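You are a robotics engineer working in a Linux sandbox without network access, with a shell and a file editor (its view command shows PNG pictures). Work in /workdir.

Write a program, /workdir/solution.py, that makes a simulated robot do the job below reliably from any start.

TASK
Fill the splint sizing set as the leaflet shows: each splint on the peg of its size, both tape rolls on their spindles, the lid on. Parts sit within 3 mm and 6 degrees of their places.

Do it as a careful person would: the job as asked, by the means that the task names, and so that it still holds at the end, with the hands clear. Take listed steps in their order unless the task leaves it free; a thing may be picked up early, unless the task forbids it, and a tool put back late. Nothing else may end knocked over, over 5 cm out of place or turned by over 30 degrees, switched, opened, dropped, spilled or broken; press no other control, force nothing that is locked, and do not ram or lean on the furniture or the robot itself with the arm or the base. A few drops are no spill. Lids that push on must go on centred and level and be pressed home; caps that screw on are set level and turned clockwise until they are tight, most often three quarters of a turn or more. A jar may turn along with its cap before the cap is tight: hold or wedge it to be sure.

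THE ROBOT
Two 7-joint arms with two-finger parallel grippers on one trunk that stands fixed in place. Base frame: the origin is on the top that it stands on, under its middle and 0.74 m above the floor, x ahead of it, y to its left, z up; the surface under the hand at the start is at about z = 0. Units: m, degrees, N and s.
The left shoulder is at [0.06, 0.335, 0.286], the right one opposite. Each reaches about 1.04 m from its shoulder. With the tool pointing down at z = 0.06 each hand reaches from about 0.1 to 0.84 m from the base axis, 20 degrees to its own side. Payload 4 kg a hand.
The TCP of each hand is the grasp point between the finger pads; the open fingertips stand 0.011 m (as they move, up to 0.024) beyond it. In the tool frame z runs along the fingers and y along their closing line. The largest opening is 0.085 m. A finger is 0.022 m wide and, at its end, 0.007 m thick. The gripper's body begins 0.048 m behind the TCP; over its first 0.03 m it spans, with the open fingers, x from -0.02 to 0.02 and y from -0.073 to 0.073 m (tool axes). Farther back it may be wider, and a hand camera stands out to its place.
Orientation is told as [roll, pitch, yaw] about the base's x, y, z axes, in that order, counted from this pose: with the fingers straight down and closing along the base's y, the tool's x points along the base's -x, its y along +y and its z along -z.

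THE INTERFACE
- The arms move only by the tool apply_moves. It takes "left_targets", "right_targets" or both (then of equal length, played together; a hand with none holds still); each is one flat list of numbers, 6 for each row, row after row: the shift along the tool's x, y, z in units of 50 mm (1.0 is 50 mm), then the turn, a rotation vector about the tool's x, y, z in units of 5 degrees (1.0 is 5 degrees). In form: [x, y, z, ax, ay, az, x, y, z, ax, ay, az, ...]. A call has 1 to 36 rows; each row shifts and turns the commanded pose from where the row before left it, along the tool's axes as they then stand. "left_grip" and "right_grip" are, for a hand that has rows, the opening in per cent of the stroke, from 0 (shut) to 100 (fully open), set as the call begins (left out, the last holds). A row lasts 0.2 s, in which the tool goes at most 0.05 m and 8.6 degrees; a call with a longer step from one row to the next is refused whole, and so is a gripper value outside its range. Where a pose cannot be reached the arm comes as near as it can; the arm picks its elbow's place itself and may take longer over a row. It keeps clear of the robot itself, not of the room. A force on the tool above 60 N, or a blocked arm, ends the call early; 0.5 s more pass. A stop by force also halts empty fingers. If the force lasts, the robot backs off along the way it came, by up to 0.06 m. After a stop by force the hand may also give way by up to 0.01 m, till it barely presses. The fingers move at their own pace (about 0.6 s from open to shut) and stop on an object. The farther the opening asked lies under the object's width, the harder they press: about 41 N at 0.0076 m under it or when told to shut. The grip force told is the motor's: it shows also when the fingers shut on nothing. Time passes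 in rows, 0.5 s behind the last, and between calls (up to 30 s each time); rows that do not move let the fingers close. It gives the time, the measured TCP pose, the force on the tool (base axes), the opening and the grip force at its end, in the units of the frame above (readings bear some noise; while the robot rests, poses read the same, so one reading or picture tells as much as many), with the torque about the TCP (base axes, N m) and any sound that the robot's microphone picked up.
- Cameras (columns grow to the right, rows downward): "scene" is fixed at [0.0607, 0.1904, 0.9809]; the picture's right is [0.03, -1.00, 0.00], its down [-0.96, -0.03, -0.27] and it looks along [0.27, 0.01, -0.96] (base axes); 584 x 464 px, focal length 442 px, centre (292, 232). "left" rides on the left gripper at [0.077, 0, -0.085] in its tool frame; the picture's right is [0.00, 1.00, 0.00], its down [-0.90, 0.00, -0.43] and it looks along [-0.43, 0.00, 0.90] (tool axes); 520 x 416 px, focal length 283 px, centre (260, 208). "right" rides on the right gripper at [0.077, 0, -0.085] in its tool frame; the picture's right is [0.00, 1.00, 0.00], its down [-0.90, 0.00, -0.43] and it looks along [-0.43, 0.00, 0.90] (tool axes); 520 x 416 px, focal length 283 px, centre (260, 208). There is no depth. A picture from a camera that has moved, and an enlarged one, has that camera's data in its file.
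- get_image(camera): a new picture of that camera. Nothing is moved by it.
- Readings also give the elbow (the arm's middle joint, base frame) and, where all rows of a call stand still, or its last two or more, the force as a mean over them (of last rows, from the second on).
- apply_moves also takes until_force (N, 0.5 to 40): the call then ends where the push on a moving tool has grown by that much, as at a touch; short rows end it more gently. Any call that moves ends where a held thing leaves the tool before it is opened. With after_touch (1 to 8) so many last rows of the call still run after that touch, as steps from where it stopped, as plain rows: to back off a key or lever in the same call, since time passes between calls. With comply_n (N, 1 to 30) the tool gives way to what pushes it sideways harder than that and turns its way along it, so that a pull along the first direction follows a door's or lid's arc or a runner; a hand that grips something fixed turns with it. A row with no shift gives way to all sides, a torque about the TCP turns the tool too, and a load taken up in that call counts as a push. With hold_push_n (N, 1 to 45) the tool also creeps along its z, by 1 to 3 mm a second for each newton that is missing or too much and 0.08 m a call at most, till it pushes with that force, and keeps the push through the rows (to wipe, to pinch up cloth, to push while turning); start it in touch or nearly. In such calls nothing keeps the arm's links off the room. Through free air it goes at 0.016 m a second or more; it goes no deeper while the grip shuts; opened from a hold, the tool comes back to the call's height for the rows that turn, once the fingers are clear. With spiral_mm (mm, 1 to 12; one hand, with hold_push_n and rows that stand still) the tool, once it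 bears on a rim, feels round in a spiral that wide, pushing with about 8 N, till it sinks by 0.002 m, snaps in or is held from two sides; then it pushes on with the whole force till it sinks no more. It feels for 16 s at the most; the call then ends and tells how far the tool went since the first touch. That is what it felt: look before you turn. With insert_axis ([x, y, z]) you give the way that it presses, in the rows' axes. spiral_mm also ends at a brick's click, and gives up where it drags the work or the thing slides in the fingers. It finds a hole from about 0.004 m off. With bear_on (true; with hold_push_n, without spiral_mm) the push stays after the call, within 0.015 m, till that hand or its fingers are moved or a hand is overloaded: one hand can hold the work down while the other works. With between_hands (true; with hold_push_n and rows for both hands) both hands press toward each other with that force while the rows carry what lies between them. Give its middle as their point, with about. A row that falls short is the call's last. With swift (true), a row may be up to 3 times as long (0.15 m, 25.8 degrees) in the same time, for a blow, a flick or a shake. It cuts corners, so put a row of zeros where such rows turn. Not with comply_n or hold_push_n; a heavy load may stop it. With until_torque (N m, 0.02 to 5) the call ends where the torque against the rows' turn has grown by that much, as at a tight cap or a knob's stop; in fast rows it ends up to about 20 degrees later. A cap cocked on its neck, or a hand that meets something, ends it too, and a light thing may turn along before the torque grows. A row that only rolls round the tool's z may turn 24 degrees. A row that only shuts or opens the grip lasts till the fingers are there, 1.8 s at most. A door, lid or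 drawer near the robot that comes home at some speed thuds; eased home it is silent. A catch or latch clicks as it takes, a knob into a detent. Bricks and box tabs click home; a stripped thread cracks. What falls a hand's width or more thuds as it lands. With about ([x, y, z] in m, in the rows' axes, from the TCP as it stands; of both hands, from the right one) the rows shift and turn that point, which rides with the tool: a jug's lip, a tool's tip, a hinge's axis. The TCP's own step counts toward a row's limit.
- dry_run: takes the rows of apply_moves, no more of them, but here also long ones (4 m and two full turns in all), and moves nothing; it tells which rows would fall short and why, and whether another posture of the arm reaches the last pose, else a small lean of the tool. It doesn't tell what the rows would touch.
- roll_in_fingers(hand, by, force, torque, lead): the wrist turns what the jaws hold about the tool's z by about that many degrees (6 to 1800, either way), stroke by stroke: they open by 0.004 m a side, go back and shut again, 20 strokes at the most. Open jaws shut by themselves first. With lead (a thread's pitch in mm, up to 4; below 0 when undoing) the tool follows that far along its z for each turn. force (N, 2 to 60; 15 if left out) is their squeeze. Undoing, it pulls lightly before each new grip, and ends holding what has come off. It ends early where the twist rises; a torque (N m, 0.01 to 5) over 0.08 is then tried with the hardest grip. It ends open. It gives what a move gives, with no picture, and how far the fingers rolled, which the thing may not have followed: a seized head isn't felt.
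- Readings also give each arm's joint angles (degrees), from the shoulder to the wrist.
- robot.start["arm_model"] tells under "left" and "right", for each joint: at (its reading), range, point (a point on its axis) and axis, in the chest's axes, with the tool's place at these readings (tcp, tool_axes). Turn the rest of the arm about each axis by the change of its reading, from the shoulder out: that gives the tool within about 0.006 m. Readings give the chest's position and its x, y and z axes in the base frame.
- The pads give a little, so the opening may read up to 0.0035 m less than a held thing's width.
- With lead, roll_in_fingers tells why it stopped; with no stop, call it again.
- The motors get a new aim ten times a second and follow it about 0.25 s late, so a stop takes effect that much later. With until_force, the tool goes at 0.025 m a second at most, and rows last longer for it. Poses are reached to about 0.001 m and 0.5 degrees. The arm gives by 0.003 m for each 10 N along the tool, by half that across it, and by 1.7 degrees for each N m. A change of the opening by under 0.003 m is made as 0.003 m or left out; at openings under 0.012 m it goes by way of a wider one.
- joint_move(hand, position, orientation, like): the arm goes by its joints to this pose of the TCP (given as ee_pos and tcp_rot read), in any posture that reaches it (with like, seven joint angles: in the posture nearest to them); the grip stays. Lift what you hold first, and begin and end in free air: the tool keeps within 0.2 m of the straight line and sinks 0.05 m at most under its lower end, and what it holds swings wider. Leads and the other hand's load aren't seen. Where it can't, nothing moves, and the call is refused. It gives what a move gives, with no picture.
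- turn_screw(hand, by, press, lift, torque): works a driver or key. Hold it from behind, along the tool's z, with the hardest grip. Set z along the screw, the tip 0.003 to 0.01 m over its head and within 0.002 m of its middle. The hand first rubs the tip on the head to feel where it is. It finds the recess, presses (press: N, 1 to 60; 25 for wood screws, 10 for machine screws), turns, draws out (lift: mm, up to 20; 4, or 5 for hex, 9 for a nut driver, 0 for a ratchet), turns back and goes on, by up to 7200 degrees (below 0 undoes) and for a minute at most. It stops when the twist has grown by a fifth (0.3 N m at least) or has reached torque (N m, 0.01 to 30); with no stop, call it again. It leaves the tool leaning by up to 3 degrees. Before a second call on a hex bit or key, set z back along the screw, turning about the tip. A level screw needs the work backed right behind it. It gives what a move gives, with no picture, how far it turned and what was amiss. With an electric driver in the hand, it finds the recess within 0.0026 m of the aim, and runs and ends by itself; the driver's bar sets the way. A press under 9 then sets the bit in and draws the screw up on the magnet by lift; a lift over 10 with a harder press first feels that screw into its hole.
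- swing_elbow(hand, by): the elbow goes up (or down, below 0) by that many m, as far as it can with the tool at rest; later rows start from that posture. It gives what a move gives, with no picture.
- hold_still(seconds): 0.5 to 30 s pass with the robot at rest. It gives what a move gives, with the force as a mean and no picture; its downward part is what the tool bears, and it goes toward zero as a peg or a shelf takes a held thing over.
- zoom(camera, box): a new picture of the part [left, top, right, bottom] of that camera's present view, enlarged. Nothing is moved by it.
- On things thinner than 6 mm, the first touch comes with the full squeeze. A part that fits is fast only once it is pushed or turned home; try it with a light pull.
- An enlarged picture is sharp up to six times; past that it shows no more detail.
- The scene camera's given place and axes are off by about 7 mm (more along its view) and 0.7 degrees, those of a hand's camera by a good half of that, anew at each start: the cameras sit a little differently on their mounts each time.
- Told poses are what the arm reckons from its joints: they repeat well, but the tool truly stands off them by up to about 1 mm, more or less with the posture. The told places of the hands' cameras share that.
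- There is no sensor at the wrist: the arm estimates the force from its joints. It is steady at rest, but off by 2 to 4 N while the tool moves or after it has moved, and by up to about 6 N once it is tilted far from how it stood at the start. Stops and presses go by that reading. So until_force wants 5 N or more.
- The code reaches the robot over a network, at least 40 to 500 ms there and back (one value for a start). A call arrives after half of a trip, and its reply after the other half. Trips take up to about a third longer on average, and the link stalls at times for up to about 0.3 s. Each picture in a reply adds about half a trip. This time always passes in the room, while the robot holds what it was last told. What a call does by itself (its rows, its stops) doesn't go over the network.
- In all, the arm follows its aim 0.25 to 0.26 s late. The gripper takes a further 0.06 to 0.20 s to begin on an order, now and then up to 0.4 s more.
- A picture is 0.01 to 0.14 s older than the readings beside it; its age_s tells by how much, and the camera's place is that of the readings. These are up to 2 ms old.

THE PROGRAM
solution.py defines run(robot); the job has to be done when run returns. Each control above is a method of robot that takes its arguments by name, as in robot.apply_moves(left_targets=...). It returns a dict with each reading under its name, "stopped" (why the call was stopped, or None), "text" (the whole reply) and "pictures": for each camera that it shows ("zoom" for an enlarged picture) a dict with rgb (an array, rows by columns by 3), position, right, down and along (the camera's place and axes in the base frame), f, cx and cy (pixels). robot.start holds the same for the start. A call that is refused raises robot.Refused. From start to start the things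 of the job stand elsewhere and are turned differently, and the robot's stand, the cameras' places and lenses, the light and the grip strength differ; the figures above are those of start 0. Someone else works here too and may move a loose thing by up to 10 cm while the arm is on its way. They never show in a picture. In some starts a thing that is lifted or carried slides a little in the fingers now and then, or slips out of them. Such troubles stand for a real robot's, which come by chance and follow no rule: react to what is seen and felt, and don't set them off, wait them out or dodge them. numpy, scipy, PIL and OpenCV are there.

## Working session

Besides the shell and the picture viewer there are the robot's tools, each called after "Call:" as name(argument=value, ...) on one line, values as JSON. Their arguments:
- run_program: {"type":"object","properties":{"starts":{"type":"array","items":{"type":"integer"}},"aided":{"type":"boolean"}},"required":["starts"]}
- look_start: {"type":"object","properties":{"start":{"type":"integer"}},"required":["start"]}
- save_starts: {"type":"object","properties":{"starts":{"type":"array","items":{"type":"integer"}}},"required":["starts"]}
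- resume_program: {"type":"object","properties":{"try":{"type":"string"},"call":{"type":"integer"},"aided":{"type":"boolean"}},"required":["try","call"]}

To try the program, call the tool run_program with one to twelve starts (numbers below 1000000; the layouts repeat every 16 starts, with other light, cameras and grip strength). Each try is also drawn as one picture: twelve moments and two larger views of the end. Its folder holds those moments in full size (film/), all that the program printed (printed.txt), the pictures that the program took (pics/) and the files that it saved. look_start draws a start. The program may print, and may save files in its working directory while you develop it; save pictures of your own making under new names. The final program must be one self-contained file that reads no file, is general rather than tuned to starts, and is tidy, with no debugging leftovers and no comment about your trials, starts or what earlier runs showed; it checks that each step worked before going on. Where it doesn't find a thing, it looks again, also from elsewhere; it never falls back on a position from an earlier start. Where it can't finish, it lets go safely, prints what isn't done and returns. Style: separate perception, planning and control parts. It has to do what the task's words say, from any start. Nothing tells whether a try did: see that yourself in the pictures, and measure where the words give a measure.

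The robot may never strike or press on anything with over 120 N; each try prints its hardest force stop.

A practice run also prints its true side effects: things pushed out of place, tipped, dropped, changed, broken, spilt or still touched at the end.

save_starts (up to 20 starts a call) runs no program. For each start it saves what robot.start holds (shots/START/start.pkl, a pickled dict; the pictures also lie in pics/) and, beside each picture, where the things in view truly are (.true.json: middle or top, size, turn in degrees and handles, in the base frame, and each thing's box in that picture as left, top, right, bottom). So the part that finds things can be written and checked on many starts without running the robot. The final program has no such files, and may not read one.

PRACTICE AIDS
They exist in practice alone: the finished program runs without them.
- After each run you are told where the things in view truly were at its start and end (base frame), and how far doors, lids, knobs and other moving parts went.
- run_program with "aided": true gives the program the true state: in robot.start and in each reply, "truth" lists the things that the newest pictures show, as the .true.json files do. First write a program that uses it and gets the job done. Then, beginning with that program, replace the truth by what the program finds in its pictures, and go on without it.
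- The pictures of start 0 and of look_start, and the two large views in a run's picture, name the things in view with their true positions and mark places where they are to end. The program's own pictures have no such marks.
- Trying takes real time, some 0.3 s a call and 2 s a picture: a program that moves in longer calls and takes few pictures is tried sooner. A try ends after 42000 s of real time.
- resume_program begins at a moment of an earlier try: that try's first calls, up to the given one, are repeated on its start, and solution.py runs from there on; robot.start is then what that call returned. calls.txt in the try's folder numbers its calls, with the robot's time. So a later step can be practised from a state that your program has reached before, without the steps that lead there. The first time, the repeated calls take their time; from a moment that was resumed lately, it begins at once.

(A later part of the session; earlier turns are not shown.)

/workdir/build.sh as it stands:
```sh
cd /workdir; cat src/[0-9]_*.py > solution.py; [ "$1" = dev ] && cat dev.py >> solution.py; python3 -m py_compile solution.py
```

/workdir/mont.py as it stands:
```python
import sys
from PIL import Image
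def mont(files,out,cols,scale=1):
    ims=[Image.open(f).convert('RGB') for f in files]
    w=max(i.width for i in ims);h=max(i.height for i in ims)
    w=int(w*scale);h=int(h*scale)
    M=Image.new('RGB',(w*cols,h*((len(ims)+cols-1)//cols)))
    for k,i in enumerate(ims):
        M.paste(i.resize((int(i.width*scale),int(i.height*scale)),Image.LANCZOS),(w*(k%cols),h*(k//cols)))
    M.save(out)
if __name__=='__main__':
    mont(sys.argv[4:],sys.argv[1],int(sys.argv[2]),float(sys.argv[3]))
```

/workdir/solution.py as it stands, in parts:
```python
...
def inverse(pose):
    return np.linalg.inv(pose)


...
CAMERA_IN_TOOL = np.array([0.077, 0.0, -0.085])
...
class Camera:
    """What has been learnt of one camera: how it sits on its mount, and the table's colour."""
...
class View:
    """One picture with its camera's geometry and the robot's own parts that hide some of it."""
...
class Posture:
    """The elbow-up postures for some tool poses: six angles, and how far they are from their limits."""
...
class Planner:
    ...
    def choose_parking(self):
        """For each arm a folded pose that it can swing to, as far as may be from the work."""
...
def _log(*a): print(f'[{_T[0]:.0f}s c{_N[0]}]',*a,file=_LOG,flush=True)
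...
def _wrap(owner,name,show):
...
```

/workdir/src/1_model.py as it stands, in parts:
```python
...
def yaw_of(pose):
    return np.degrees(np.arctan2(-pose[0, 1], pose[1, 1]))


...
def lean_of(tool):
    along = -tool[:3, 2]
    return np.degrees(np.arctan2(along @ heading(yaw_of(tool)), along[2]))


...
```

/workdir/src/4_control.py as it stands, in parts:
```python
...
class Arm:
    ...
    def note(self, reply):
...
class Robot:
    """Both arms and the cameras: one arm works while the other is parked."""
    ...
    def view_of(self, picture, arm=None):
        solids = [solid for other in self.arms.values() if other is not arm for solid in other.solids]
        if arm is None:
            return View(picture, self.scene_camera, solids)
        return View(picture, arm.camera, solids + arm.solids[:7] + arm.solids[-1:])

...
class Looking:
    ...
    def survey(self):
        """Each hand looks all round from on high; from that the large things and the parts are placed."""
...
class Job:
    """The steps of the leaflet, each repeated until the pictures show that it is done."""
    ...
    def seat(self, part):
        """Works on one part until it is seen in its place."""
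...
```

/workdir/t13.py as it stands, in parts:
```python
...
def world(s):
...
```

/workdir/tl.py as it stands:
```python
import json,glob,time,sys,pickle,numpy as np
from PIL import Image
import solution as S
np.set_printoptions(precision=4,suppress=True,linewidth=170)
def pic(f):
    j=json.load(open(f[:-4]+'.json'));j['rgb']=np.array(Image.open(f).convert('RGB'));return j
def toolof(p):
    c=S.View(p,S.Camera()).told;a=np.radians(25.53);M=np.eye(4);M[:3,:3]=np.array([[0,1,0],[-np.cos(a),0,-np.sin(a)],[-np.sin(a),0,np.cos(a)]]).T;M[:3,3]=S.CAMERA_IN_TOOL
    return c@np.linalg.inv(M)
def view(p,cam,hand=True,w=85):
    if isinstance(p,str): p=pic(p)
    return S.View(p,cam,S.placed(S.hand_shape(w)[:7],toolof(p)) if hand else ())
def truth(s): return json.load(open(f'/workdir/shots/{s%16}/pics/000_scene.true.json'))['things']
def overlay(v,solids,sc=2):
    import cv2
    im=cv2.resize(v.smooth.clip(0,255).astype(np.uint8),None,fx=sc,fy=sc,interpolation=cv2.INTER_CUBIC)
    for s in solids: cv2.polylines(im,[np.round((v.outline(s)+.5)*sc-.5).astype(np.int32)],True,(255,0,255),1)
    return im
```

```bash
cd /workdir; ls runs/010_start1 | head; cut -c1-190 runs/010_start1/dev.txt | head -150
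```

```text
calls.txt
dev.txt
film
film.png
pics
printed.txt
solution.py
[28s c20] survey [350. 200.   0.] y-135.0 t0.0 leaf [580.2 -47.7   0. ] y-132.7 t0.0 black[305. 366.] green[478. 513.] blue[220.   8.] purple[277. -33.] red[395. 427.] orange[122. 191.] yell
[35s c22] drive right [ 360. -330.  396.] y180 l0 roll 2 elb 17
[38s c24] drive left [309. 370. 166.] y45 l6 roll 146 elb 26
[41s c27] drive left [352. 202. 171.] y45 l6 roll 110 elb 51
[41s c28] fit_stand [352.5 202.2   2.4] y-135.3 t0.0 sup 0.94 seen 0.89
[46s c30] drive left [347. 201. 171.] y165 l6 roll -12 elb 11
[46s c31] fit_stand [350.3 202.5   2.4] y-135.3 t0.1 sup 0.98 seen 0.81
[51s c33] drive left [351. 197. 171.] y-75 l6 roll -132 elb 17
[51s c34] fit_stand [351.1 200.7   2.4] y-135.3 t0.0 sup 0.97 seen 0.80
[51s c34] calibrate_mount [ 0.7 -1.9  1.9] [-0.2 -0.3 -0.2]/10 [351.3 201.8   0. ] y-135.3 t0.0
[54s c36] drive left [307. 361. 166.] y-75 l6 roll -106 elb 9
[54s c38] fit_resting black [311.6 362.6  -1. ] y0.0 t0.0 sup 0.76 seen 1.00
[54s c38] best_spin None max 0.5
[58s c40] drive left [306. 363. 165.] y180 l6 roll 10 elb 4
[58s c42] fit_resting black [312.1 362.7  -0.6] y0.0 t0.0 sup 0.76 seen 1.00
[58s c42] best_spin 67.4 max 14.8
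[58s c42] transfer == black splint (size 8) left yaw -113 lean -16 spin 0 goal [346.8 155.2  22. ] y-135.3 t0.0
[64s c45] drive left [323. 390. 124.] y-113 l-16 roll -27 elb 13
[64s c47] fit_resting black [311.1 361.6  -1.4] y67.4 t0.0 sup 0.78 seen 1.00
[70s c50] feel_towards short 0.0 err[ 0.8 -0.3  0. ]
[72s c51] set_opening 25.3 -> 29.5 F 18.0
[72s c53] fit_held black d[-1.  -1.1  0.9] rot[-0.3  1.2  0.1] sup 0.73 seen 0.60 col 0.78
[84s c60] drive left [344. 153. 134.] y45 l-16 roll 60 elb 45 w 29.5 F 18.2
[84s c62] fit_held black d[ 1.2  0.1 -0.4] rot[ 0.1  0.1 -0. ] sup 0.94 seen 0.55 col 0.91
[84s c62] fit_stand [351.7 201.9  -0.1] y-135.3 t0.0 sup 0.94 seen 0.51
[90s c65] feel_towards short 1.4 err[1.1 1.1 1.4]
[91s c66] set_opening 40.8 -> 40.8 F 0.0
[93s c68] fit_stand [351.3 201.6  -0.1] y-135.4 t0.0 sup 0.91 seen 0.63
[93s c69] fit_on_post black d[ 0.   0.1 -1.2] sup 0.80 seen 1.00 col 0.91
[93s c69] best_spin -135.8 max 11.1
[93s c69] in_place black splint (size 8) True [-0.1 -0.1 -1.2] y-0.4 t0.0
[99s c71] drive left [473. 510. 165.] y-150 l6 roll 4 elb 37
[99s c73] fit_resting green [478.6 514.2  -0.7] y-0.0 t0.0 sup 0.83 seen 1.00
[99s c73] best_spin 30.4 max 6.9
[99s c73] transfer == green splint (size 7) left yaw -162 lean 0 spin 0 goal [379.5 187.3  22. ] y-135.4 t0.0
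[101s c75] drive left [479. 514. 122.] y-162 l0 roll 15 elb 32
[101s c77] fit_resting green [478.3 514.5  -1.2] y30.4 t0.0 sup 0.83 seen 1.00
[108s c80] feel_towards short 1.0 err[ 0.2 -0.8  1. ]
[109s c81] set_opening 23.7 -> 27.6 F 18.1
[109s c83] fit_held green d[ 0.9 -0.2 -1.2] rot[-0.3 -1.4 -0. ] sup 0.91 seen 0.58 col 0.92
[119s c88] drive left [379. 187. 133.] y33 l-0 roll 112 elb 46 w 27.6 F 18.0
[119s c90] fit_held green d[ 2.7 -0.2 -0.6] rot[-0.3 -1.4 -0. ] sup 0.93 seen 0.56 col 0.93
[119s c90] fit_stand [350.9 201.1  -0.1] y-135.4 t0.0 sup 0.91 seen 0.54
[126s c93] feel_towards short 1.2 err[1.3 0.6 1.2]
[127s c94] set_opening 39.2 -> 39.6 F 0.0
[129s c96] fit_stand [350.8 200.9  -0. ] y-135.4 t0.0 sup 0.92 seen 0.63
[129s c97] fit_on_post green d[ 0.1  0.  -0.7] sup 0.86 seen 1.00 col 0.76
[129s c97] best_spin -134.7 max 13.5
[129s c97] in_place green splint (size 7) True [-0.1  0.  -0.7] y0.7 t0.0
[133s c100] drive left [220.  11. 164.] y30 l6 roll 84 elb 60
[133s c102] fit_resting blue [218.3   9.8  -0.7] y-0.0 t0.0 sup 0.89 seen 1.00
[133s c102] best_spin -141.9 max 9.3
[133s c102] transfer == blue splint (size 6) left yaw 2 lean 0 spin 0 goal [411.7 218.8  22. ] y-135.4 t0.0
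[137s c105] drive left [218.  10. 122.] y2 l0 roll 104 elb 43
[137s c107] fit_resting blue [218.7   9.9  -1.2] y-141.9 t0.0 sup 0.82 seen 1.00
[143s c110] feel_towards short 0.9 err[-0.3 -0.4  0.9]
[145s c111] set_opening 22.1 -> 26.4 F 17.8
[145s c113] fit_held blue d[ 0.7 -0.4 -1.3] rot[ 0.2 -1.1  0. ] sup 0.97 seen 0.54 col 0.90
[151s c117] drive left [411. 219. 133.] y9 l-0 roll 148 elb 31 w 26.4 F 17.7
[151s c119] fit_held blue d[ 0.2 -0.3 -0.6] rot[ 0.3 -0.7 -0. ] sup 0.91 seen 0.55 col 0.89
[151s c119] fit_stand [350.9 200.9  -0. ] y-135.4 t0.0 sup 0.93 seen 0.54
[157s c122] feel_towards short 1.0 err[ 0.2 -0.   1. ]
[158s c123] set_opening 37.6 -> 37.7 F 0.2
[160s c125] fit_stand [351.  200.9   0. ] y-135.4 t0.0 sup 0.87 seen 0.59
[160s c126] fit_on_post blue d[ 0.1 -0.3 -0.8] sup 0.84 seen 1.00 col 0.67
[160s c126] best_spin -134.3 max 14.4
[160s c126] in_place blue splint (size 6) True [ 0.1  0.3 -0.8] y1.1 t0.0
[165s c129] drive left [282. -30. 163.] y-0 l6 roll 118 elb 53
[165s c131] fit_resting purple [277.  -30.4  -0.6] y-0.0 t0.0 sup 0.86 seen 1.00
[165s c131] best_spin -79.2 max 15.7
[165s c131] transfer == purple splint (size 5) left yaw 83 lean 0 spin 0 goal [444.7 251.2  22. ] y-135.4 t0.0
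[169s c133] drive left [277. -30. 123.] y83 l0 roll 42 elb 5
[169s c135] fit_resting purple [277.2 -30.   -0.9] y-79.2 t0.0 sup 0.95 seen 1.00
[175s c138] feel_towards short 0.6 err[0.3 0.6 0.6]
[176s c139] set_opening 20.5 -> 24.5 F 18.0
[176s c141] fit_held purple d[ 0.3  0.5 -0.8] rot[-0.3 -1.1 -0. ] sup 0.97 seen 0.52 col 0.95
[183s c145] drive left [445. 251. 133.] y26 l-0 roll 137 elb 22 w 24.5 F 16.9
[183s c147] fit_held purple d[ 1.6 -0.4 -0.7] rot[-0.3 -1.5 -0. ] sup 0.98 seen 0.50 col 0.95
[183s c147] fit_stand [350.8 200.7  -0.1] y-135.4 t0.0 sup 0.95 seen 0.47
[189s c150] feel_towards short 1.2 err[ 0.8 -0.   1.2]
[190s c151] set_opening 36.0 -> 36.7 F 0.1
[192s c153] fit_stand [351.1 200.6  -0.1] y-135.5 t0.0 sup 0.97 seen 0.43
[192s c154] fit_on_post purple d[ 0.2 -0.3 -1. ] sup 0.80 seen 1.00 col 0.82
[192s c154] best_spin -136.2 max 13.1
[192s c154] in_place purple splint (size 5) True [ 0.1  0.3 -1. ] y-0.7 t0.0
[196s c156] drive left [396. 430. 161.] y45 l6 roll 156 elb 6
[196s c158] fit_resting red [392.9 425.7  -0.7] y0.0 t0.0 sup 1.00 seen 1.00
[196s c158] best_spin None max 0.0
[200s c160] drive left [387. 427. 161.] y165 l6 roll 48 elb 31
[200s c162] fit_resting red [393.  425.9  -0.5] y0.0 t0.0 sup 0.90 seen 1.00
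[200s c162] best_spin 147.2 max 10.4
[200s c162] transfer == red splint (size 4) left yaw 105 lean -8 spin 0 goal [305.8 195.3  22. ] y-135.5 t0.0
[204s c164] drive left [397. 412. 124.] y105 l-8 roll 80 elb 22
[204s c166] fit_resting red [393.1 426.5  -1. ] y147.2 t0.0 sup 1.00 seen 1.00
[211s c169] feel_towards short 0.4 err[-0.8 -0.3  0.4]
[212s c170] set_opening 18.9 -> 22.8 F 17.6
[212s c172] fit_held red d[-0.   0.9 -0.5] rot[-0.1 -1.   0. ] sup 0.97 seen 0.56 col 0.97
[219s c176] drive left [308. 195. 134.] y-178 l-8 roll -13 elb 35 w 22.8 F 17.4
[219s c178] fit_held red d[-1.  -0.1 -0.2] rot[-0.1 -0.7  0. ] sup 0.97 seen 0.56 col 0.94
[219s c178] fit_stand [350.9 201.7  -0.1] y-135.5 t0.0 sup 0.89 seen 0.54
[225s c181] feel_towards short 1.0 err[1.3 0.2 1. ]
[226s c182] set_opening 34.4 -> 34.1 F 0.0
[228s c184] fit_stand [350.9 201.4  -0.1] y-135.4 t0.0 sup 0.86 seen 0.64
[228s c185] fit_on_post red d[-0.   0.1 -1.1] sup 0.94 seen 1.00 col 0.91
[228s c185] best_spin None max 4.5
[228s c186] fit_stand [350.8 201.5  -0.1] y-135.4 t0.0 sup 0.86 seen 0.64
[228s c187] fit_on_post red d[ 0.   0.1 -1.2] sup 0.93 seen 1.00 col 0.91
[228s c187] best_spin None max 4.4
[228s c188] fit_stand [350.8 201.5  -0.1] y-135.4 t0.0 sup 0.87 seen 0.64
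[228s c189] fit_on_post red d[-0.   0.  -1.2] sup 0.92 seen 1.00 col 0.90
[228s c189] best_spin None max 4.5
[228s c190] fit_stand [350.8 201.5  -0.1] y-135.4 t0.0 sup 0.87 seen 0.64
[228s c191] fit_on_post red d[-0.   0.  -1.2] sup 0.91 seen 1.00 col 0.90
[228s c191] best_spin None max 4.5
[228s c192] fit_stand [350.8 201.5  -0.1] y-135.4 t0.0 sup 0.87 seen 0.64
[228s c193] fit_on_post red d[-0.   0.  -1.2] sup 0.91 seen 1.00 col 0.90
[228s c193] best_spin None max 4.4
[228s c194] fit_stand [350.8 201.5  -0.1] y-135.4 t0.0 sup 0.86 seen 0.64
[228s c195] fit_on_post red d[-0.   0.  -1.2] sup 0.92 seen 1.00 col 0.90
[228s c195] best_spin None max 4.4
[228s c196] fit_stand [350.8 201.5  -0.1] y-135.4 t0.0 sup 0.87 seen 0.64
[228s c197] fit_on_post red d[-0.   0.  -1.2] sup 0.92 seen 1.00 col 0.91
[228s c197] best_spin None max 4.4
[228s c198] fit_stand [350.8 201.5  -0.1] y-135.4 t0.0 sup 0.87 seen 0.64
[228s c199] fit_on_post red d[-0.  -0.  -1.2] sup 0.92 seen 1.00 col 0.91
[228s c199] best_spin None max 4.4
[228s c200] fit_stand [350.8 201.5  -0.1] y-135.4 t0.0 sup 0.86 seen 0.64
[228s c201] fit_on_post red d[ 0.   0.  -1.2] sup 0.93 seen 1.00 col 0.91
[228s c201] best_spin None max 4.4
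[252s c203] drive left [132. 178. 218.] y105 l6 roll 12 elb 18
[252s c205] fit_resting orange [130.  187.8  -0.3] y0.0 t0.0 sup 0.95 seen 1.00
[252s c205] best_spin -46.1 max 12.3
[252s c205] transfer == orange splint (size 3) right yaw -10 lean 0 spin 0 goal [338.3 228.5  22. ] y-135.4 t0.0
[260s c208] drive left [ 60. 630. 396.] y-90 l0 roll -11 elb 68
[265s c210] drive right [352. 199. 171.] y-75 l6 roll -51 elb 7
[265s c211] fit_stand [350.2 199.7   1.1] y-135.6 t0.4 sup 0.90 seen 0.70
[271s c214] drive right [348. 202. 171.] y165 l6 roll 72 elb 45
[271s c215] fit_stand [351.  201.9   0.8] y-135.6 t0.2 sup 0.89 seen 0.80
[276s c218] drive right [296. 170. 157.] y-150 l30 roll 72 elb 26
[276s c219] fit_stand [349.9 201.1   0.7] y-135.7 t0.7 sup 0.87 seen 0.75
[276s c219] calibrate_mount [ 1.7 -3.   0.6] [-5.  -1.2  0.8]/10 [351.1 200.4   0. ] y-135.7 t0.0
[284s c222] drive right [130. 188. 123.] y-10 l0 roll -76 elb 57
[284s c224] fit_resting orange [131.5 186.9  -1. ] y0.0 t0.0 sup 0.85 seen 1.00
[290s c227] feel_towards short 0.3 err[ 0.1 -0.5  0.3]
[291s c228] set_opening 17.3 -> 21.6 F 17.9
[291s c230] fit_held orange d[ 0.3 -1.1 -0.6] rot[ 0.1 -0.6 -0. ] sup 0.98 seen 0.63 col 0.93
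[299s c234] drive right [339. 227. 133.] y-146 l0 roll 20 elb 35 w 21.6 F 17.6
[299s c236] fit_held orange d[ 0.   0.7 -1.5] rot[-0.  -0.9 -0. ] sup 0.98 seen 0.57 col 0.87
[299s c236] fit_stand [351.1 200.6   0.1] y-135.8 t0.0 sup 0.89 seen 0.56
[306s c239] feel_towards short 0.9 err[-0.   0.   0.9]
```

View /workdir/runs/010_start1/film.png

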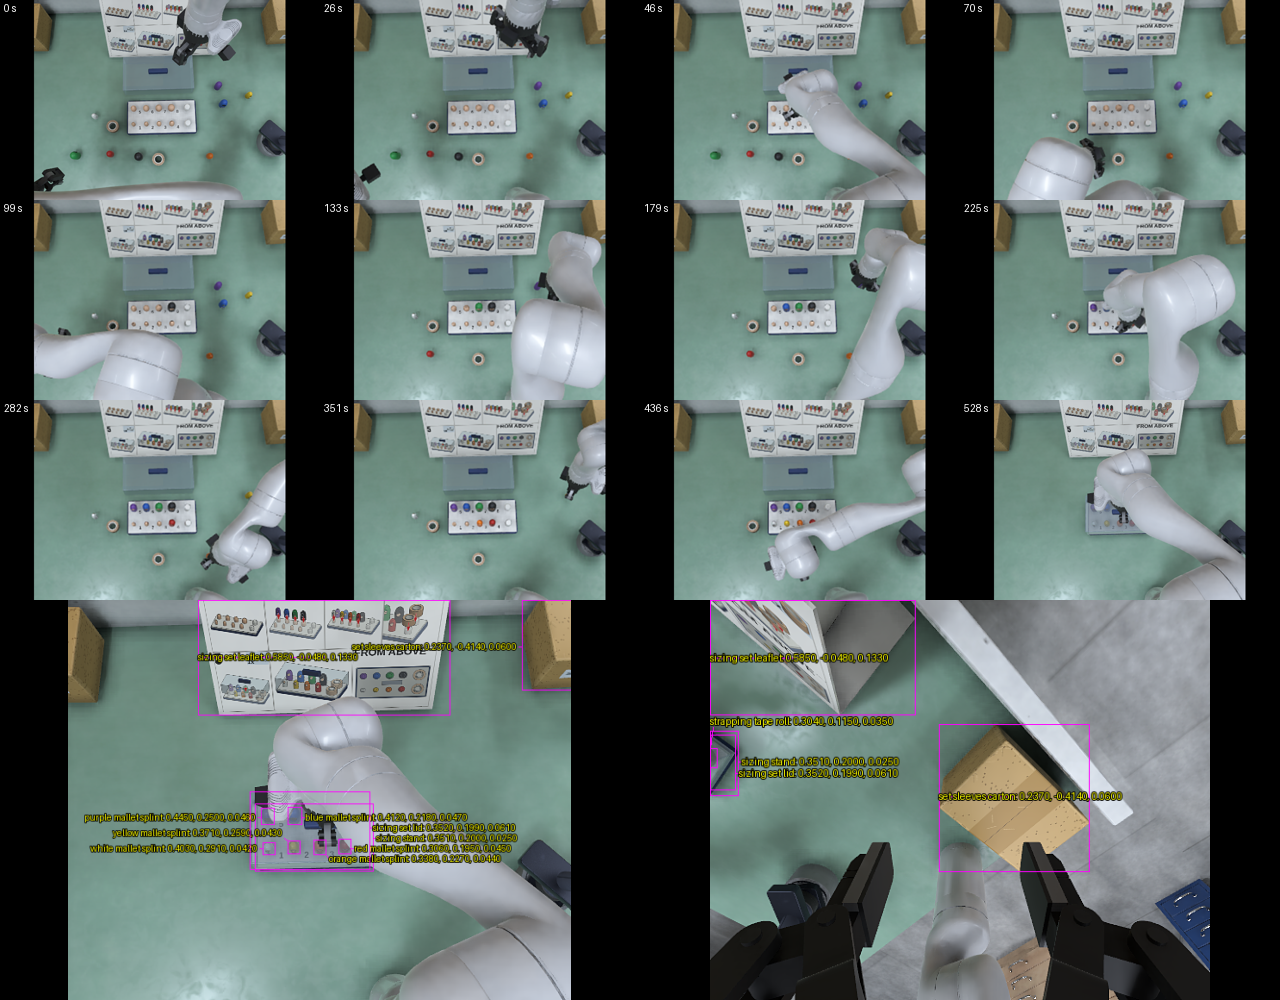

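```bash
cd /workdir
tail -32 runs/010_start1/dev.txt | cut -c1-170; sh build.sh dev; cat >> solution.py <<'E'
def _err(a,b): 
    return f'{(a-b)[:3,3]*1e3} r{Rotation.from_matrix(a[:3,:3]@b[:3,:3].T).as_rotvec(degrees=True)}'
_last={}
def _fo(r,s,tools,*a,**k):
    _last[s.side]=tools[-1]; return f'n{len(tools)} err {_err(s.tool,tools[-1])} resync {s.aim is s.tool}'
_wrap(Arm,'follow',_fo)
_wrap(Arm,'raise_elbow',lambda r,s:f'err {_err(s.tool,_last[s.side])} elb {np.linalg.norm(s.elbow-Posture(s.side,s.tool).elbow[0])*1e3:.0f}')
def _look(self,arm=None):
    name="scene" if arm is None else arm.side
    r=self.robot.get_image(camera=name)
    if arm is not None:
        t=arm.tool
        if arm.side+'_ee_pos' in r: arm.note(r); _log('   pic err',_err(arm.tool,_last[arm.side])); arm.tool=t
        else: _log(list(r))
    return self.view_of(r["pictures"][name],arm)
Robot.look=_look
def _jr(self):
    self.looking.survey(); self.planner.choose_parking()
    for part in self.world.parts[:2]: self.seat(part)
Job.run=_jr
E
```

```text
[462s c367] transfer == tape roll 2 left yaw 174 lean -8 spin 132 goal [263.5 154.3  22. ] y-3.6 t0.0
[470s c371] drive right [ 360. -330.  396.] y180 l0 roll 2 elb 14
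[475s c373] drive left [472. 348. 121.] y174 l-8 roll 5 elb 16
[475s c375] fit_resting tape [457.4 350.    0.1] y0.0 t0.0 sup 0.98 seen 1.00
[480s c378] feel_towards short -0.0 err[ 0.1  0.3 -0. ]
[481s c379] set_opening 39.5 -> 43.2 F 8.4
[481s c381] fit_held tape d[-0.4  0.3  0.2] rot[-0.  0.  0.] sup 0.99 seen 0.83 col 1.00
[488s c385] drive left [265. 154. 126.] y171 l-8 roll -28 elb 27 w 43.2 F 8.5
[488s c387] fit_held tape d[-0.3  0.2  0.3] rot[ 0.  -0.2 -0. ] sup 0.97 seen 0.83 col 1.00
[488s c387] fit_stand [349.5 200.1  -0. ] y-135.3 t0.0 sup 0.82 seen 0.28
[495s c390]   stop: apply_moves stopped in row 14 (left hand): the force on the tool changed by as much as was asked; the commanded pose now lies on the row's line, as fa
[495s c390] feel_towards short 1.8 err[0.4 0.2 1.8]
[496s c391] set_opening 55.0 -> 54.7 F 0.0
[498s c393] fit_stand [349.8 200.1   0. ] y-135.4 t0.0 sup 0.82 seen 0.30
[498s c394] fit_on_post tape d[-0.2  0.   0.2] sup 0.99 seen 1.00 col 0.99
[498s c394] in_place tape roll 2 True [ 0.1 -0.1  0.2] y132.0 t0.0
[501s c396] drive left [476.  89. 253.] y150 l6 roll -6 elb 30
[501s c398] fit_lid [465.7  98.8  -0.1] y45.2 t0.0 sup 1.00 seen 1.00
[501s c398] transfer == lid left yaw -135 lean 0 spin 180 goal [349.8 200.1  14. ] y44.6 t0.0
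[505s c400] drive left [466.  99. 183.] y-135 l0 roll -72 elb 6
[505s c402] fit_lid [465.5  99.   -0.5] y45.2 t0.0 sup 1.00 seen 1.00
[510s c405] feel_towards short 0.3 err[-0.5  0.   0.3]
[512s c406] set_opening 11.5 -> 16.1 F 16.2
[512s c408] fit_held navy d[-0.5 -0.8  0.4] rot[-0.  -1.  -0.1] sup 0.98 seen 0.60 col 0.79
[517s c412] drive left [349. 200. 199.] y-135 l-0 roll -67 elb 1 w 16.1 F 16.4
[517s c414] fit_held navy d[-0.4 -0.9  1.1] rot[-0.1 -1.  -0.1] sup 0.96 seen 0.60 col 0.76
[517s c414] fit_stand [349.5 199.7  -0. ] y-135.3 t0.0 sup 0.76 seen 0.78
[525s c417] feel_towards short 1.6 err[ 1.6 -0.8  1.6]
[526s c418] set_opening 27.0 -> 26.9 F 0.0
[528s c421] fit_lid [350.6 199.1  12.8] y44.8 t0.2 sup 1.00 seen 1.00
[528s c421] in_place lid True [-0.3  1.1 -1.2] y-179.9 t0.2
[528s c421] END cpu 36
```

Call:
run_program(starts=[1])

```text
start 1: the program ran to its end; ended at 132 s after 96 calls; force stops 0; side effects: none; picture: runs/011_start1/film.png
truly, at the start (base frame, m): sizing stand middle [0.352, 0.202, 0.025], turned -136.0 degrees; white mallet splint middle [0.534, 0.37, 0.02], turned 12.0 degrees; yellow mallet splint middle [0.171, -0.081, 0.021], turned -123.0 degrees; orange mallet splint middle [0.131, 0.188, 0.022], turned -45.0 degrees; red mallet splint middle [0.394, 0.426, 0.023], turned 146.0 degrees; purple mallet splint middle [0.278, -0.03, 0.024], turned -79.0 degrees; blue mallet splint middle [0.219, 0.01, 0.025], turned -142.0 degrees; green mallet splint middle [0.48, 0.515, 0.026], turned 30.0 degrees; black mallet splint middle [0.313, 0.363, 0.027], turned 67.0 degrees; strapping tape roll middle [0.458, 0.35, 0.013], turned 155.0 degrees; strapping tape roll middle [0.256, 0.322, 0.013], turned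 74.0 degrees; sizing set lid middle [0.467, 0.099, 0.047], turned -135.0 degrees; sizing set leaflet middle [0.585, -0.048, 0.133], turned -135.0 degrees
truly, at the end (base frame, m): sizing stand middle [0.352, 0.202, 0.025], turned -136.0 degrees; white mallet splint middle [0.534, 0.37, 0.02], turned 12.0 degrees; yellow mallet splint middle [0.171, -0.081, 0.021], turned -123.0 degrees; orange mallet splint middle [0.131, 0.188, 0.022], turned -45.0 degrees; red mallet splint middle [0.394, 0.426, 0.023], turned 146.0 degrees; purple mallet splint middle [0.278, -0.03, 0.024], turned -79.0 degrees; blue mallet splint middle [0.219, 0.01, 0.025], turned -142.0 degrees; green mallet splint middle [0.38, 0.188, 0.048], turned -135.0 degrees; black mallet splint middle [0.347, 0.155, 0.049], turned -136.0 degrees; strapping tape roll middle [0.458, 0.35, 0.013], turned 155.0 degrees; strapping tape roll middle [0.256, 0.322, 0.013], turned 74.0 degrees; sizing set lid middle [0.467, 0.099, 0.047], turned -135.0 degrees; sizing set leaflet middle [0.585, -0.048, 0.133], turned -135.0 degrees; set sleeves carton middle [0.237, -0.414, 0.06], turned -133.0 degrees
Not done: blue splint (size 6), purple splint (size 5), red splint (size 4), orange splint (size 3), yellow splint (size 2), white splint (size 1), tape roll 1, tape roll 2, lid
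```

```bash
cd /workdir; grep -E "follow|pic err|raise_el|feel|set_op" runs/011_start1/dev.txt | cut -c1-120 | tail -75
```

```text
[1s c1] follow n1 err [-0.1 -0.4  0.5] r[ 0.  -0.1  0. ] resync False
[2s c2] follow n3 err [ 0.1 -0.4  0. ] r[-0.1  0.   0.1] resync False
[6s c4] follow n13 err [ 0.2 -0.5 -0.2] r[-0.  -0.1  0.1] resync False
[10s c6] follow n13 err [ 0.  -0.2  0.2] r[ 0.1 -0.   0. ] resync False
[13s c8] follow n13 err [-0.2  0.2  0.5] r[-0.1 -0.1  0. ] resync False
[13s c9] raise_elbow err [-0.2  0.2  0.5] r[-0.1 -0.1  0. ] elb 13
[14s c10] follow n1 err [ 0.2  0.  -0.4] r[ 0.  -0.1 -0.1] resync False
[16s c11] follow n2 err [-0.2  0.3 -0.5] r[ 0.  -0.1 -0.1] resync False
[19s c13] follow n13 err [ 0.4 -0.1 -0.3] r[-0.2  0.1 -0. ] resync False
[23s c15] follow n13 err [-0.1  0.1 -0.4] r[ 0.3 -0.1 -0.1] resync False
[26s c17] follow n13 err [ 0.2 -0.4 -0.4] r[-0.3  0.1 -0. ] resync False
[29s c19] raise_elbow err [ 0.  -0.4  0. ] r[-0.2  0.1  0.1] elb 53
[36s c22] follow n13 err [-0.9 -0.2 -0.5] r[ 0.1 -0.  -0.2] resync True
[36s c22] raise_elbow err [-0.9 -0.2 -0.5] r[ 0.1 -0.  -0.2] elb 17
[39s c24] follow n10 err [-0.5 -0.9  0.4] r[ 0.1  0.1 -0.2] resync True
[39s c24] raise_elbow err [-0.5 -0.9  0.4] r[ 0.1  0.1 -0.2] elb 26
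[41s c26] follow n6 err [ 0.6  0.7 -0.5] r[-0.1 -0.1  0. ] resync True
[41s c26] raise_elbow err [ 0.6  0.7 -0.5] r[-0.1 -0.1  0. ] elb 50
[46s c29] follow n17 err [1.1 0.1 0.9] r[-0.  -0.1  0.3] resync True
[46s c29] raise_elbow err [1.1 0.1 0.9] r[-0.  -0.1  0.3] elb 11
[51s c32] follow n17 err [ 0.1 -0.1 -0.5] r[ 0.   0.2 -0.1] resync False
[51s c32] raise_elbow err [ 0.1 -0.1 -0.5] r[ 0.   0.2 -0.1] elb 18
[54s c35] follow n6 err [-0.6 -0.3 -0.3] r[-0.1  0.2 -0.1] resync False
[54s c35] raise_elbow err [-0.6 -0.3 -0.3] r[-0.1  0.2 -0.1] elb 10
[59s c39] follow n15 err [ 0.2  0.3 -0.5] r[ 0.2 -0.  -0.2] resync False
[59s c39] raise_elbow err [ 0.2  0.3 -0.5] r[ 0.2 -0.  -0.2] elb 4
[63s c43] follow n10 err [ 0.   0.1 -0.8] r[0.  0.1 0.1] resync False
[64s c44] raise_elbow err [ 0.1  0.1 -0.7] r[0.1 0.1 0. ] elb 14
[67s c48] follow n2 err [-0.8 -0.3 -1.1] r[ 0.1  0.2 -0. ] resync True
[72s c49] follow n19 err [ 0.2  0.1 -0.2] r[0.  0.1 0. ] resync False
[72s c49] feel_towards short -0.2 err[ 0.2  0.1 -0.2]
[73s c50] follow n1 err [ 0.4  0.2 -0.1] r[0.1 0.1 0. ] resync False
[73s c50] set_opening 25.3 -> 29.5 F 17.6
[75s c53] follow n5 err [0.  0.6 0.4] r[0.1 0.1 0. ] resync False
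[76s c54] follow n2 err [-0.1  0.4  0. ] r[0.1 0.1 0. ] resync False
[80s c56] follow n14 err [ 0.4 -0.1  0.5] r[-0.2  0.1 -0. ] resync False
[84s c58] follow n13 err [ 0.2  0.7 -0. ] r[-0.1 -0.1 -0.1] resync False
[85s c59] raise_elbow err [0.3 0.7 0.1] r[-0.1 -0.1  0. ] elb 44
[87s c62] follow n1 err [0.1 0.7 0.1] r[-0.1 -0.1  0. ] resync False
[88s c63] follow n3 err [0.7 0.3 0.4] r[-0.1 -0.1 -0.1] resync False
[92s c64] follow n14 err [0.8 0.8 2.1] r[ 0.1 -0.2  0. ] resync True
[92s c64] feel_towards short 2.1 err[0.8 0.8 2.1]
[93s c65] follow n1 err [0. 0. 0.] r[-0.2  0.1 -0.1] resync False
[93s c65] set_opening 40.8 -> 40.8 F 0.0
[95s c66] follow n5 err [-0.6 -0.4 -2. ] r[-0.3  0.  -0.1] resync True
[101s c70] follow n22 err [ 0.  -0.3  0.2] r[ 0.  0. -0.] resync False
[101s c70] raise_elbow err [ 0.  -0.3  0.2] r[ 0.  0. -0.] elb 32
[103s c74] follow n3 err [0.3 0.  0.1] r[ 0.   0.  -0.1] resync False
[103s c74] raise_elbow err [0.3 0.  0.1] r[ 0.   0.  -0.1] elb 28
[106s c78] follow n2 err [ 0.  -0.3  0. ] r[ 0.   0.  -0.1] resync False
[110s c79] follow n19 err [0.  0.1 0.8] r[ 0.   0.  -0.1] resync False
[110s c79] feel_towards short 0.8 err[0.  0.1 0.8]
[111s c80] follow n1 err [-0.1  0.1  0.9] r[ 0.   0.  -0.1] resync True
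[111s c80] set_opening 23.7 -> 27.6 F 16.9
[114s c83] follow n5 err [ 0.3 -0.2 -0.7] r[0. 0. 0.] resync False
[115s c84] follow n2 err [0.3 0.4 0.2] r[ 0.  -0.1 -0. ] resync False
[120s c86] follow n22 err [ 1.5 -0.7 -0.9] r[0.2 0.1 0.3] resync True
[122s c87] raise_elbow err [ 1.7 -0.4 -0.9] r[0.2 0.1 0.4] elb 47
[124s c90] follow n1 err [-0.2  0.4 -0.4] r[ 0.2  0.1 -0.1] resync False
[125s c91] follow n3 err [-0.   0.1 -0.2] r[ 0.2  0.1 -0.2] resync False
[128s c92] follow n14 err [1.2 0.5 1.1] r[ 0.1 -0.  -0.1] resync True
[128s c92] feel_towards short 1.1 err[1.2 0.5 1.1]
[130s c93] follow n1 err [-1.8  0.1 -1.3] r[0. 0. 0.] resync True
[130s c93] set_opening 39.2 -> 39.6 F 0.1
[131s c94] follow n5 err [ 0.3 -0.2  1.2] r[-0.  -0.1  0.1] resync True
```

```bash
cd /workdir; grep -m2 "\['" runs/011_start1/dev.txt; grep -E "fit_held|follow n22" runs/011_start1/dev.txt | cut -c1-130; python3 - <<'E'
from tl import *
for f in sorted(glob.glob('runs/011_start1/pics/*.json'))[-16:]:
    p=pic(f[:-5]+'.png');T=toolof(p);print(f[-14:],T[:3,3]*1e3,round(S.yaw_of(T),2),round(S.lean_of(T),2),p.get('age_s'))
E
sed -n 84,96p runs/011_start1/calls.txt; grep -E "c8[6-9]\]" runs/011_start1/dev.txt
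```

```text
[2s c3] ['stopped', 'text', 'taken', 'pictures']
[6s c5] ['stopped', 'text', 'taken', 'pictures']
[73s c52] fit_held black d[-0.8 -0.7  1. ] rot[ 0.2  0.1 -0.1] sup 0.86 seen 0.59 col 0.71
[85s c61] fit_held black d[0.5 0.5 1.1] rot[ 0.3  0.4 -0.1] sup 0.95 seen 0.56 col 0.91
[101s c70] follow n22 err [ 0.  -0.3  0.2] r[ 0.  0. -0.] resync False
[111s c82] fit_held green d[ 0.9  0.2 -1.4] rot[-0.2 -1.5 -0. ] sup 0.91 seen 0.55 col 0.92
[120s c86] follow n22 err [ 1.5 -0.7 -0.9] r[0.2 0.1 0.3] resync True
[122s c89] fit_held green d[ 2.3  0.2 -1.1] rot[-0.1 -1.3 -0. ] sup 0.93 seen 0.55 col 0.94
/062_left.json [312.3913 364.918   33.2093] -112.75 -15.94 0.026
/063_zoom.json [312.3935 364.9139  33.2139] -112.75 -15.94 0.037
/072_left.json [343.9861 153.477  132.9448] 44.62 -15.84 0.042
/074_zoom.json [344.0661 153.4973 132.9446] 44.63 -15.84 0.027
/081_left.json [327.4885 136.5309 134.8103] 44.57 -15.88 0.025
/082_zoom.json [327.5318 136.5884 134.6099] 44.6 -15.88 0.014
/086_left.json [472.7564 509.4877 165.7803] -150.14 6.03 0.034
/087_zoom.json [472.7714 509.4375 165.9527] -150.16 6.05 0.042
/090_left.json [477.9534 513.9898 122.5012] -161.62 0.07 0.017
/091_zoom.json [477.997  513.8918 122.7633] -161.61 0.1 0.019
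/097_left.json [477.5577 513.8811  32.    ] -161.61 0.07 0.019
/098_zoom.json [477.5577 513.8811  32.    ] -161.61 0.07 0.027
/105_left.json [380.9751 187.1594 132.2332] 32.92 0.05 0.025
/106_zoom.json [380.9653 187.1617 132.1268] 32.92 0.05 0.037
/113_left.json [378.6684 187.3786 138.4006] 32.47 -0.07 0.013
/114_zoom.json [378.6318 187.2717 138.1692] 32.46 -0.05 0.045
84 115.0 s apply_moves
85 115.3 s dry_run
86 120.4 s apply_moves
87 121.8 s swing_elbow
88 122.0 s get_image
89 122.4 s zoom
90 123.5 s apply_moves
91 124.9 s apply_moves
92 128.4 s apply_moves
93 129.5 s apply_moves
94 131.2 s apply_moves
95 131.4 s get_image
96 132.0 s zoom
[120s c86] follow n22 err [ 1.5 -0.7 -0.9] r[0.2 0.1 0.3] resync True
[122s c87] raise_elbow err [ 1.7 -0.4 -0.9] r[0.2 0.1 0.4] elb 47
[122s c87] drive left [380. 188. 133.] y33 l0 roll 112 elb 47 w 27.6 F 17.1
[122s c88] ['stopped', 'text', 'taken', 'pictures']
[122s c89] fit_held green d[ 2.3  0.2 -1.1] rot[-0.1 -1.3 -0. ] sup 0.93 seen 0.55 col 0.94
[122s c89] fit_stand [351.4 201.7  -0. ] y-135.3 t0.0 sup 0.89 seen 0.56
```

```bash
cd /workdir; python3 mont.py v/a.png 4 0.9 runs/011_start1/pics/{063,074,098,106}_zoom.png; python3 - <<'E'
from tl import *
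for n in ('063','074','098','106'):
    p=pic(f'runs/011_start1/pics/{n}_zoom.png');print(p['f'],p['cx'],p['cy'])
E
```

```text
531.2 260.9 70.0
535.1 266.6 64.3
530.3 266.6 69.3
535.1 266.6 62.4
```

View /workdir/v/a.png

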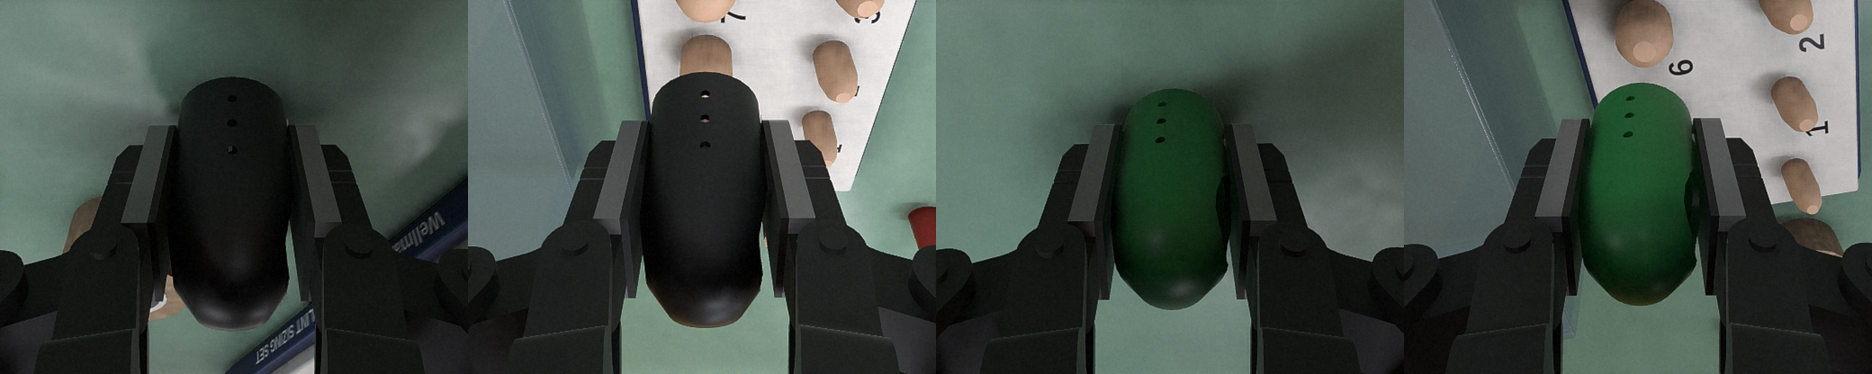

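```bash
cd /workdir; sh build.sh dev; cat >> solution.py <<'E'
def _rel(t,p):
    c=inverse(t)@View(p,Camera()).told; return f'{(c[:3,3]-CAMERA_IN_TOOL)*1e3} r{Rotation.from_matrix(c[:3,:3]).as_rotvec(degrees=True)*10}'
def _look(self,arm=None):
    name="scene" if arm is None else arm.side
    r=self.robot.get_image(camera=name)
    if arm is not None:
        t=arm.tool; a=_rel(t,r['pictures'][name])
        arm.note(self.robot.hold_still(seconds=1.0)); r2=self.robot.get_image(camera=name)
        _log('   PIC',a,'| after',_rel(arm.tool,r2['pictures'][name]),'tool moved',(arm.tool-t)[:3,3]*1e3,'cam moved',(np.array(r2['pictures'][name]['position'])-r['pictures'][name]['position'])*1e3,'aim err',(arm.tool-arm.aim)[:3,3]*1e3,round(yaw_of(t)))
        if _N[0]<8: _log(r['text'],r['taken'])
    return self.view_of(r["pictures"][name],arm)
Robot.look=_look
def _jr(self):
    self.looking.survey(); self.planner.choose_parking()
    for part in self.world.parts[1:2]: self.seat(part)
Job.run=_jr
E
```

```text
(no output)
```

Call:
run_program(starts=[1])

```text
start 1: the program ran to its end; ended at 130 s after 102 calls; force stops 0; side effects: none; picture: runs/012_start1/film.png
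truly, at the start (base frame, m): sizing stand middle [0.352, 0.202, 0.025], turned -136.0 degrees; white mallet splint middle [0.534, 0.37, 0.02], turned 12.0 degrees; yellow mallet splint middle [0.171, -0.081, 0.021], turned -123.0 degrees; orange mallet splint middle [0.131, 0.188, 0.022], turned -45.0 degrees; red mallet splint middle [0.394, 0.426, 0.023], turned 146.0 degrees; purple mallet splint middle [0.278, -0.03, 0.024], turned -79.0 degrees; blue mallet splint middle [0.219, 0.01, 0.025], turned -142.0 degrees; green mallet splint middle [0.48, 0.515, 0.026], turned 30.0 degrees; black mallet splint middle [0.313, 0.363, 0.027], turned 67.0 degrees; strapping tape roll middle [0.458, 0.35, 0.013], turned 155.0 degrees; strapping tape roll middle [0.256, 0.322, 0.013], turned 74.0 degrees; sizing set lid middle [0.467, 0.099, 0.047], turned -135.0 degrees; sizing set leaflet middle [0.585, -0.048, 0.133], turned -135.0 degrees
truly, at the end (base frame, m): sizing stand middle [0.352, 0.202, 0.025], turned -136.0 degrees; white mallet splint middle [0.534, 0.37, 0.02], turned 12.0 degrees; yellow mallet splint middle [0.171, -0.081, 0.021], turned -123.0 degrees; orange mallet splint middle [0.131, 0.188, 0.022], turned -45.0 degrees; red mallet splint middle [0.394, 0.426, 0.023], turned 146.0 degrees; purple mallet splint middle [0.278, -0.03, 0.024], turned -79.0 degrees; blue mallet splint middle [0.219, 0.01, 0.025], turned -142.0 degrees; green mallet splint middle [0.38, 0.188, 0.048], turned -134.0 degrees; black mallet splint middle [0.313, 0.363, 0.027], turned 67.0 degrees; strapping tape roll middle [0.458, 0.35, 0.013], turned 155.0 degrees; strapping tape roll middle [0.256, 0.322, 0.013], turned 74.0 degrees; sizing set lid middle [0.467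, 0.099, 0.047], turned -135.0 degrees; sizing set leaflet middle [0.585, -0.048, 0.133], turned -135.0 degrees; set sleeves carton middle [0.237, -0.414, 0.06], turned -133.0 degrees
Not done: black splint (size 8), blue splint (size 6), purple splint (size 5), red splint (size 4), orange splint (size 3), yellow splint (size 2), white splint (size 1), tape roll 1, tape roll 2, lid
```

```bash
cd /workdir; grep -E "PIC|fit_held|taken|left" runs/012_start1/dev.txt | cut -c1-230
```

```text
[4s c5]    PIC [ 0.5 -0.3 -0.4] r[-199.7 -200.2  884.3] | after [ 0.5 -0.3 -0.5] r[-199.7 -200.2  884.1] tool moved [ 0.   0.  -0.1] cam moved [0. 0. 0.] aim err [ 0.  -0.4  0. ] -9
[4s c5] taken 
[10s c9]    PIC [-0.6 -0.8 -0.6] r[-200.7 -200.2  883.7] | after [-0.4 -0.8 -0.5] r[-200.6 -200.3  884.4] tool moved [ 0.1 -0.2  0.1] cam moved [0. 0. 0.] aim err [ 0.1 -0.4 -0.3] -99
[16s c13]    PIC [-0.9  0.5 -0.3] r[-200.8 -199.6  884.2] | after [-1.1  0.5 -0.3] r[-199.9 -198.9  884.9] tool moved [0.1 0.  0. ] cam moved [ 0.   0.1 -0.1] aim err [-0.2  0.1 -0.3] 172
[21s c17]    PIC [ 0.4  0.8 -0.1] r[-199.5 -199.9  884. ] | after [ 0.4  0.9 -0.1] r[-199.4 -200.1  884.6] tool moved [0. 0. 0.] cam moved [0.1 0.  0. ] aim err [0.4 0.  0.1] 82
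[26s c22]    PIC [ 0.1 -0.7  0.1] r[-199.5 -200.9  884.6] | after [ 0.1 -0.9  0.1] r[-199.5 -200.8  883.8] tool moved [0. 0. 0.] cam moved [0. 0. 0.] aim err [ 0.1 -0.1  0. ] 6
[31s c26]    PIC [-0.9 -0.2  0. ] r[-200.5 -199.7  883.5] | after [-0.9  0.1  0. ] r[-199.7 -200.4  883.9] tool moved [-0.1  0.   0.2] cam moved [-0.1  0.   0.2] aim err [ 0.3 -0.4 -0.4] -84
[37s c30]    PIC [-0.3  0.5  0.2] r[-200.6 -199.7  883.7] | after [-0.3  0.6  0.2] r[-200.3 -200.   884.3] tool moved [ 0.  -0.1  0.2] cam moved [0.  0.  0.2] aim err [ 0.  -0.1 -0.2] -174
[43s c34]    PIC [ 0.2 -0.3 -0.2] r[-199.3 -197.3  885.4] | after [ 0.6 -0.2  0.2] r[-200.  -199.7  884.7] tool moved [0.1 0.1 0.1] cam moved [0.1 0.  0. ] aim err [ 0.  -0.1  0.5] 96
[55s c40] drive left [481. 520. 165.] y60 l6 roll 142 elb 38
[58s c42] drive left [351. 203. 171.] y60 l6 roll 99 elb 40
[60s c45]    PIC [ 0.2  0.6 -0.2] r[-199.2 -199.2  884.2] | after [ 0.5  0.6 -0.2] r[-199.9 -199.7  884.1] tool moved [ 0.3  0.2 -0.2] cam moved [ 0.2  0.1 -0.1] aim err [ 0.5 -0.3  0.5] 60
[65s c47] drive left [347. 200. 171.] y180 l6 roll -30 elb 8
[67s c50]    PIC [-0.9  0.2 -0.4] r[-200.4 -199.5  884.8] | after [-0.8  0.2 -0.4] r[-200.4 -199.6  884.2] tool moved [-0.1  0.  -0.1] cam moved [ 0.  -0.1 -0.1] aim err [ 0.5  0.2 -0.2] 180
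[72s c52] drive left [351. 197. 171.] y-60 l6 roll -143 elb 24
[74s c55]    PIC [ 0.2 -0.8 -0.1] r[-200.4 -201.   884.9] | after [ 0.1 -0.9 -0.3] r[-199.9 -200.3  884.4] tool moved [0. 0. 0.] cam moved [0.  0.  0.1] aim err [0. 0. 0.] -60
[80s c58] drive left [481. 510. 165.] y-60 l6 roll -103 elb 3
[82s c61]    PIC [ 0.1 -0.9  0.4] r[-199.8 -200.   884.8] | after [ 0.  -0.8  0.3] r[-199.6 -200.2  884.9] tool moved [-0.1 -0.1 -0.2] cam moved [ 0.  -0.1 -0.1] aim err [ 0.6 -0.   0.2] -60
[88s c65] drive left [473. 514. 164.] y180 l6 roll 15 elb 60
[90s c68]    PIC [-1.1  0.3 -0.1] r[-199.9 -199.6  884. ] | after [-1.1  0.4 -0.1] r[-200.  -199.7  883.9] tool moved [ 0.   0.1 -0.1] cam moved [ 0.   0.  -0.1] aim err [0.  0.1 0.1] 180
[90s c69] transfer == green splint (size 7) left yaw 174 lean 0 spin 0 goal [379.5 187.7  22. ] y-135.3 t0.0
[94s c72] drive left [478. 514. 122.] y174 l0 roll 25 elb 28
[96s c75]    PIC [-0.9  0.5 -0.3] r[-200.1 -200.1  884.2] | after [-0.9  0.5 -0.3] r[-200.1 -200.1  884.2] tool moved [ 0.   0.  -0.1] cam moved [ 0.   0.  -0.1] aim err [-0.2  0.   0.4] 174
[106s c83]    PIC [-0.7  0.5  0.1] r[-200.3 -200.   884.3] | after [-0.6  0.6  0.1] r[-200.3 -200.1  884.3] tool moved [0.  0.1 0. ] cam moved [0. 0. 0.] aim err [0.2 0.2 0.7] 174
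[106s c84] fit_held green d[ 0.7  0.4 -0.5] rot[-0.2 -1.1 -0. ] sup 0.94 seen 0.57 col 0.91
[116s c89] drive left [379. 188. 132.] y9 l0 roll 130 elb 70 w 28.1 F 17.2
[118s c92]    PIC [ 0.9 -0.3 -0.3] r[-199.2 -200.4  884.3] | after [ 0.9 -0.2 -0.3] r[-199.  -200.3  884.2] tool moved [ 0.  -0.1 -0.1] cam moved [ 0.   0.  -0.1] aim err [0.1 0.4 0.3] 9
[118s c93] fit_held green d[ 2.1 -0.5 -0.6] rot[-0.2 -0.8 -0. ] sup 0.96 seen 0.56 col 0.90
[129s c101]    PIC [ 0.7 -0.4  0. ] r[-199.6 -199.4  884.2] | after [ 0.9 -0.4  0.1] r[-199.5 -200.6  883.9] tool moved [ 0.   0.2 -0.3] cam moved [ 0.   0.  -0.2] aim err [-0.2  0.1  0.5] 9
```

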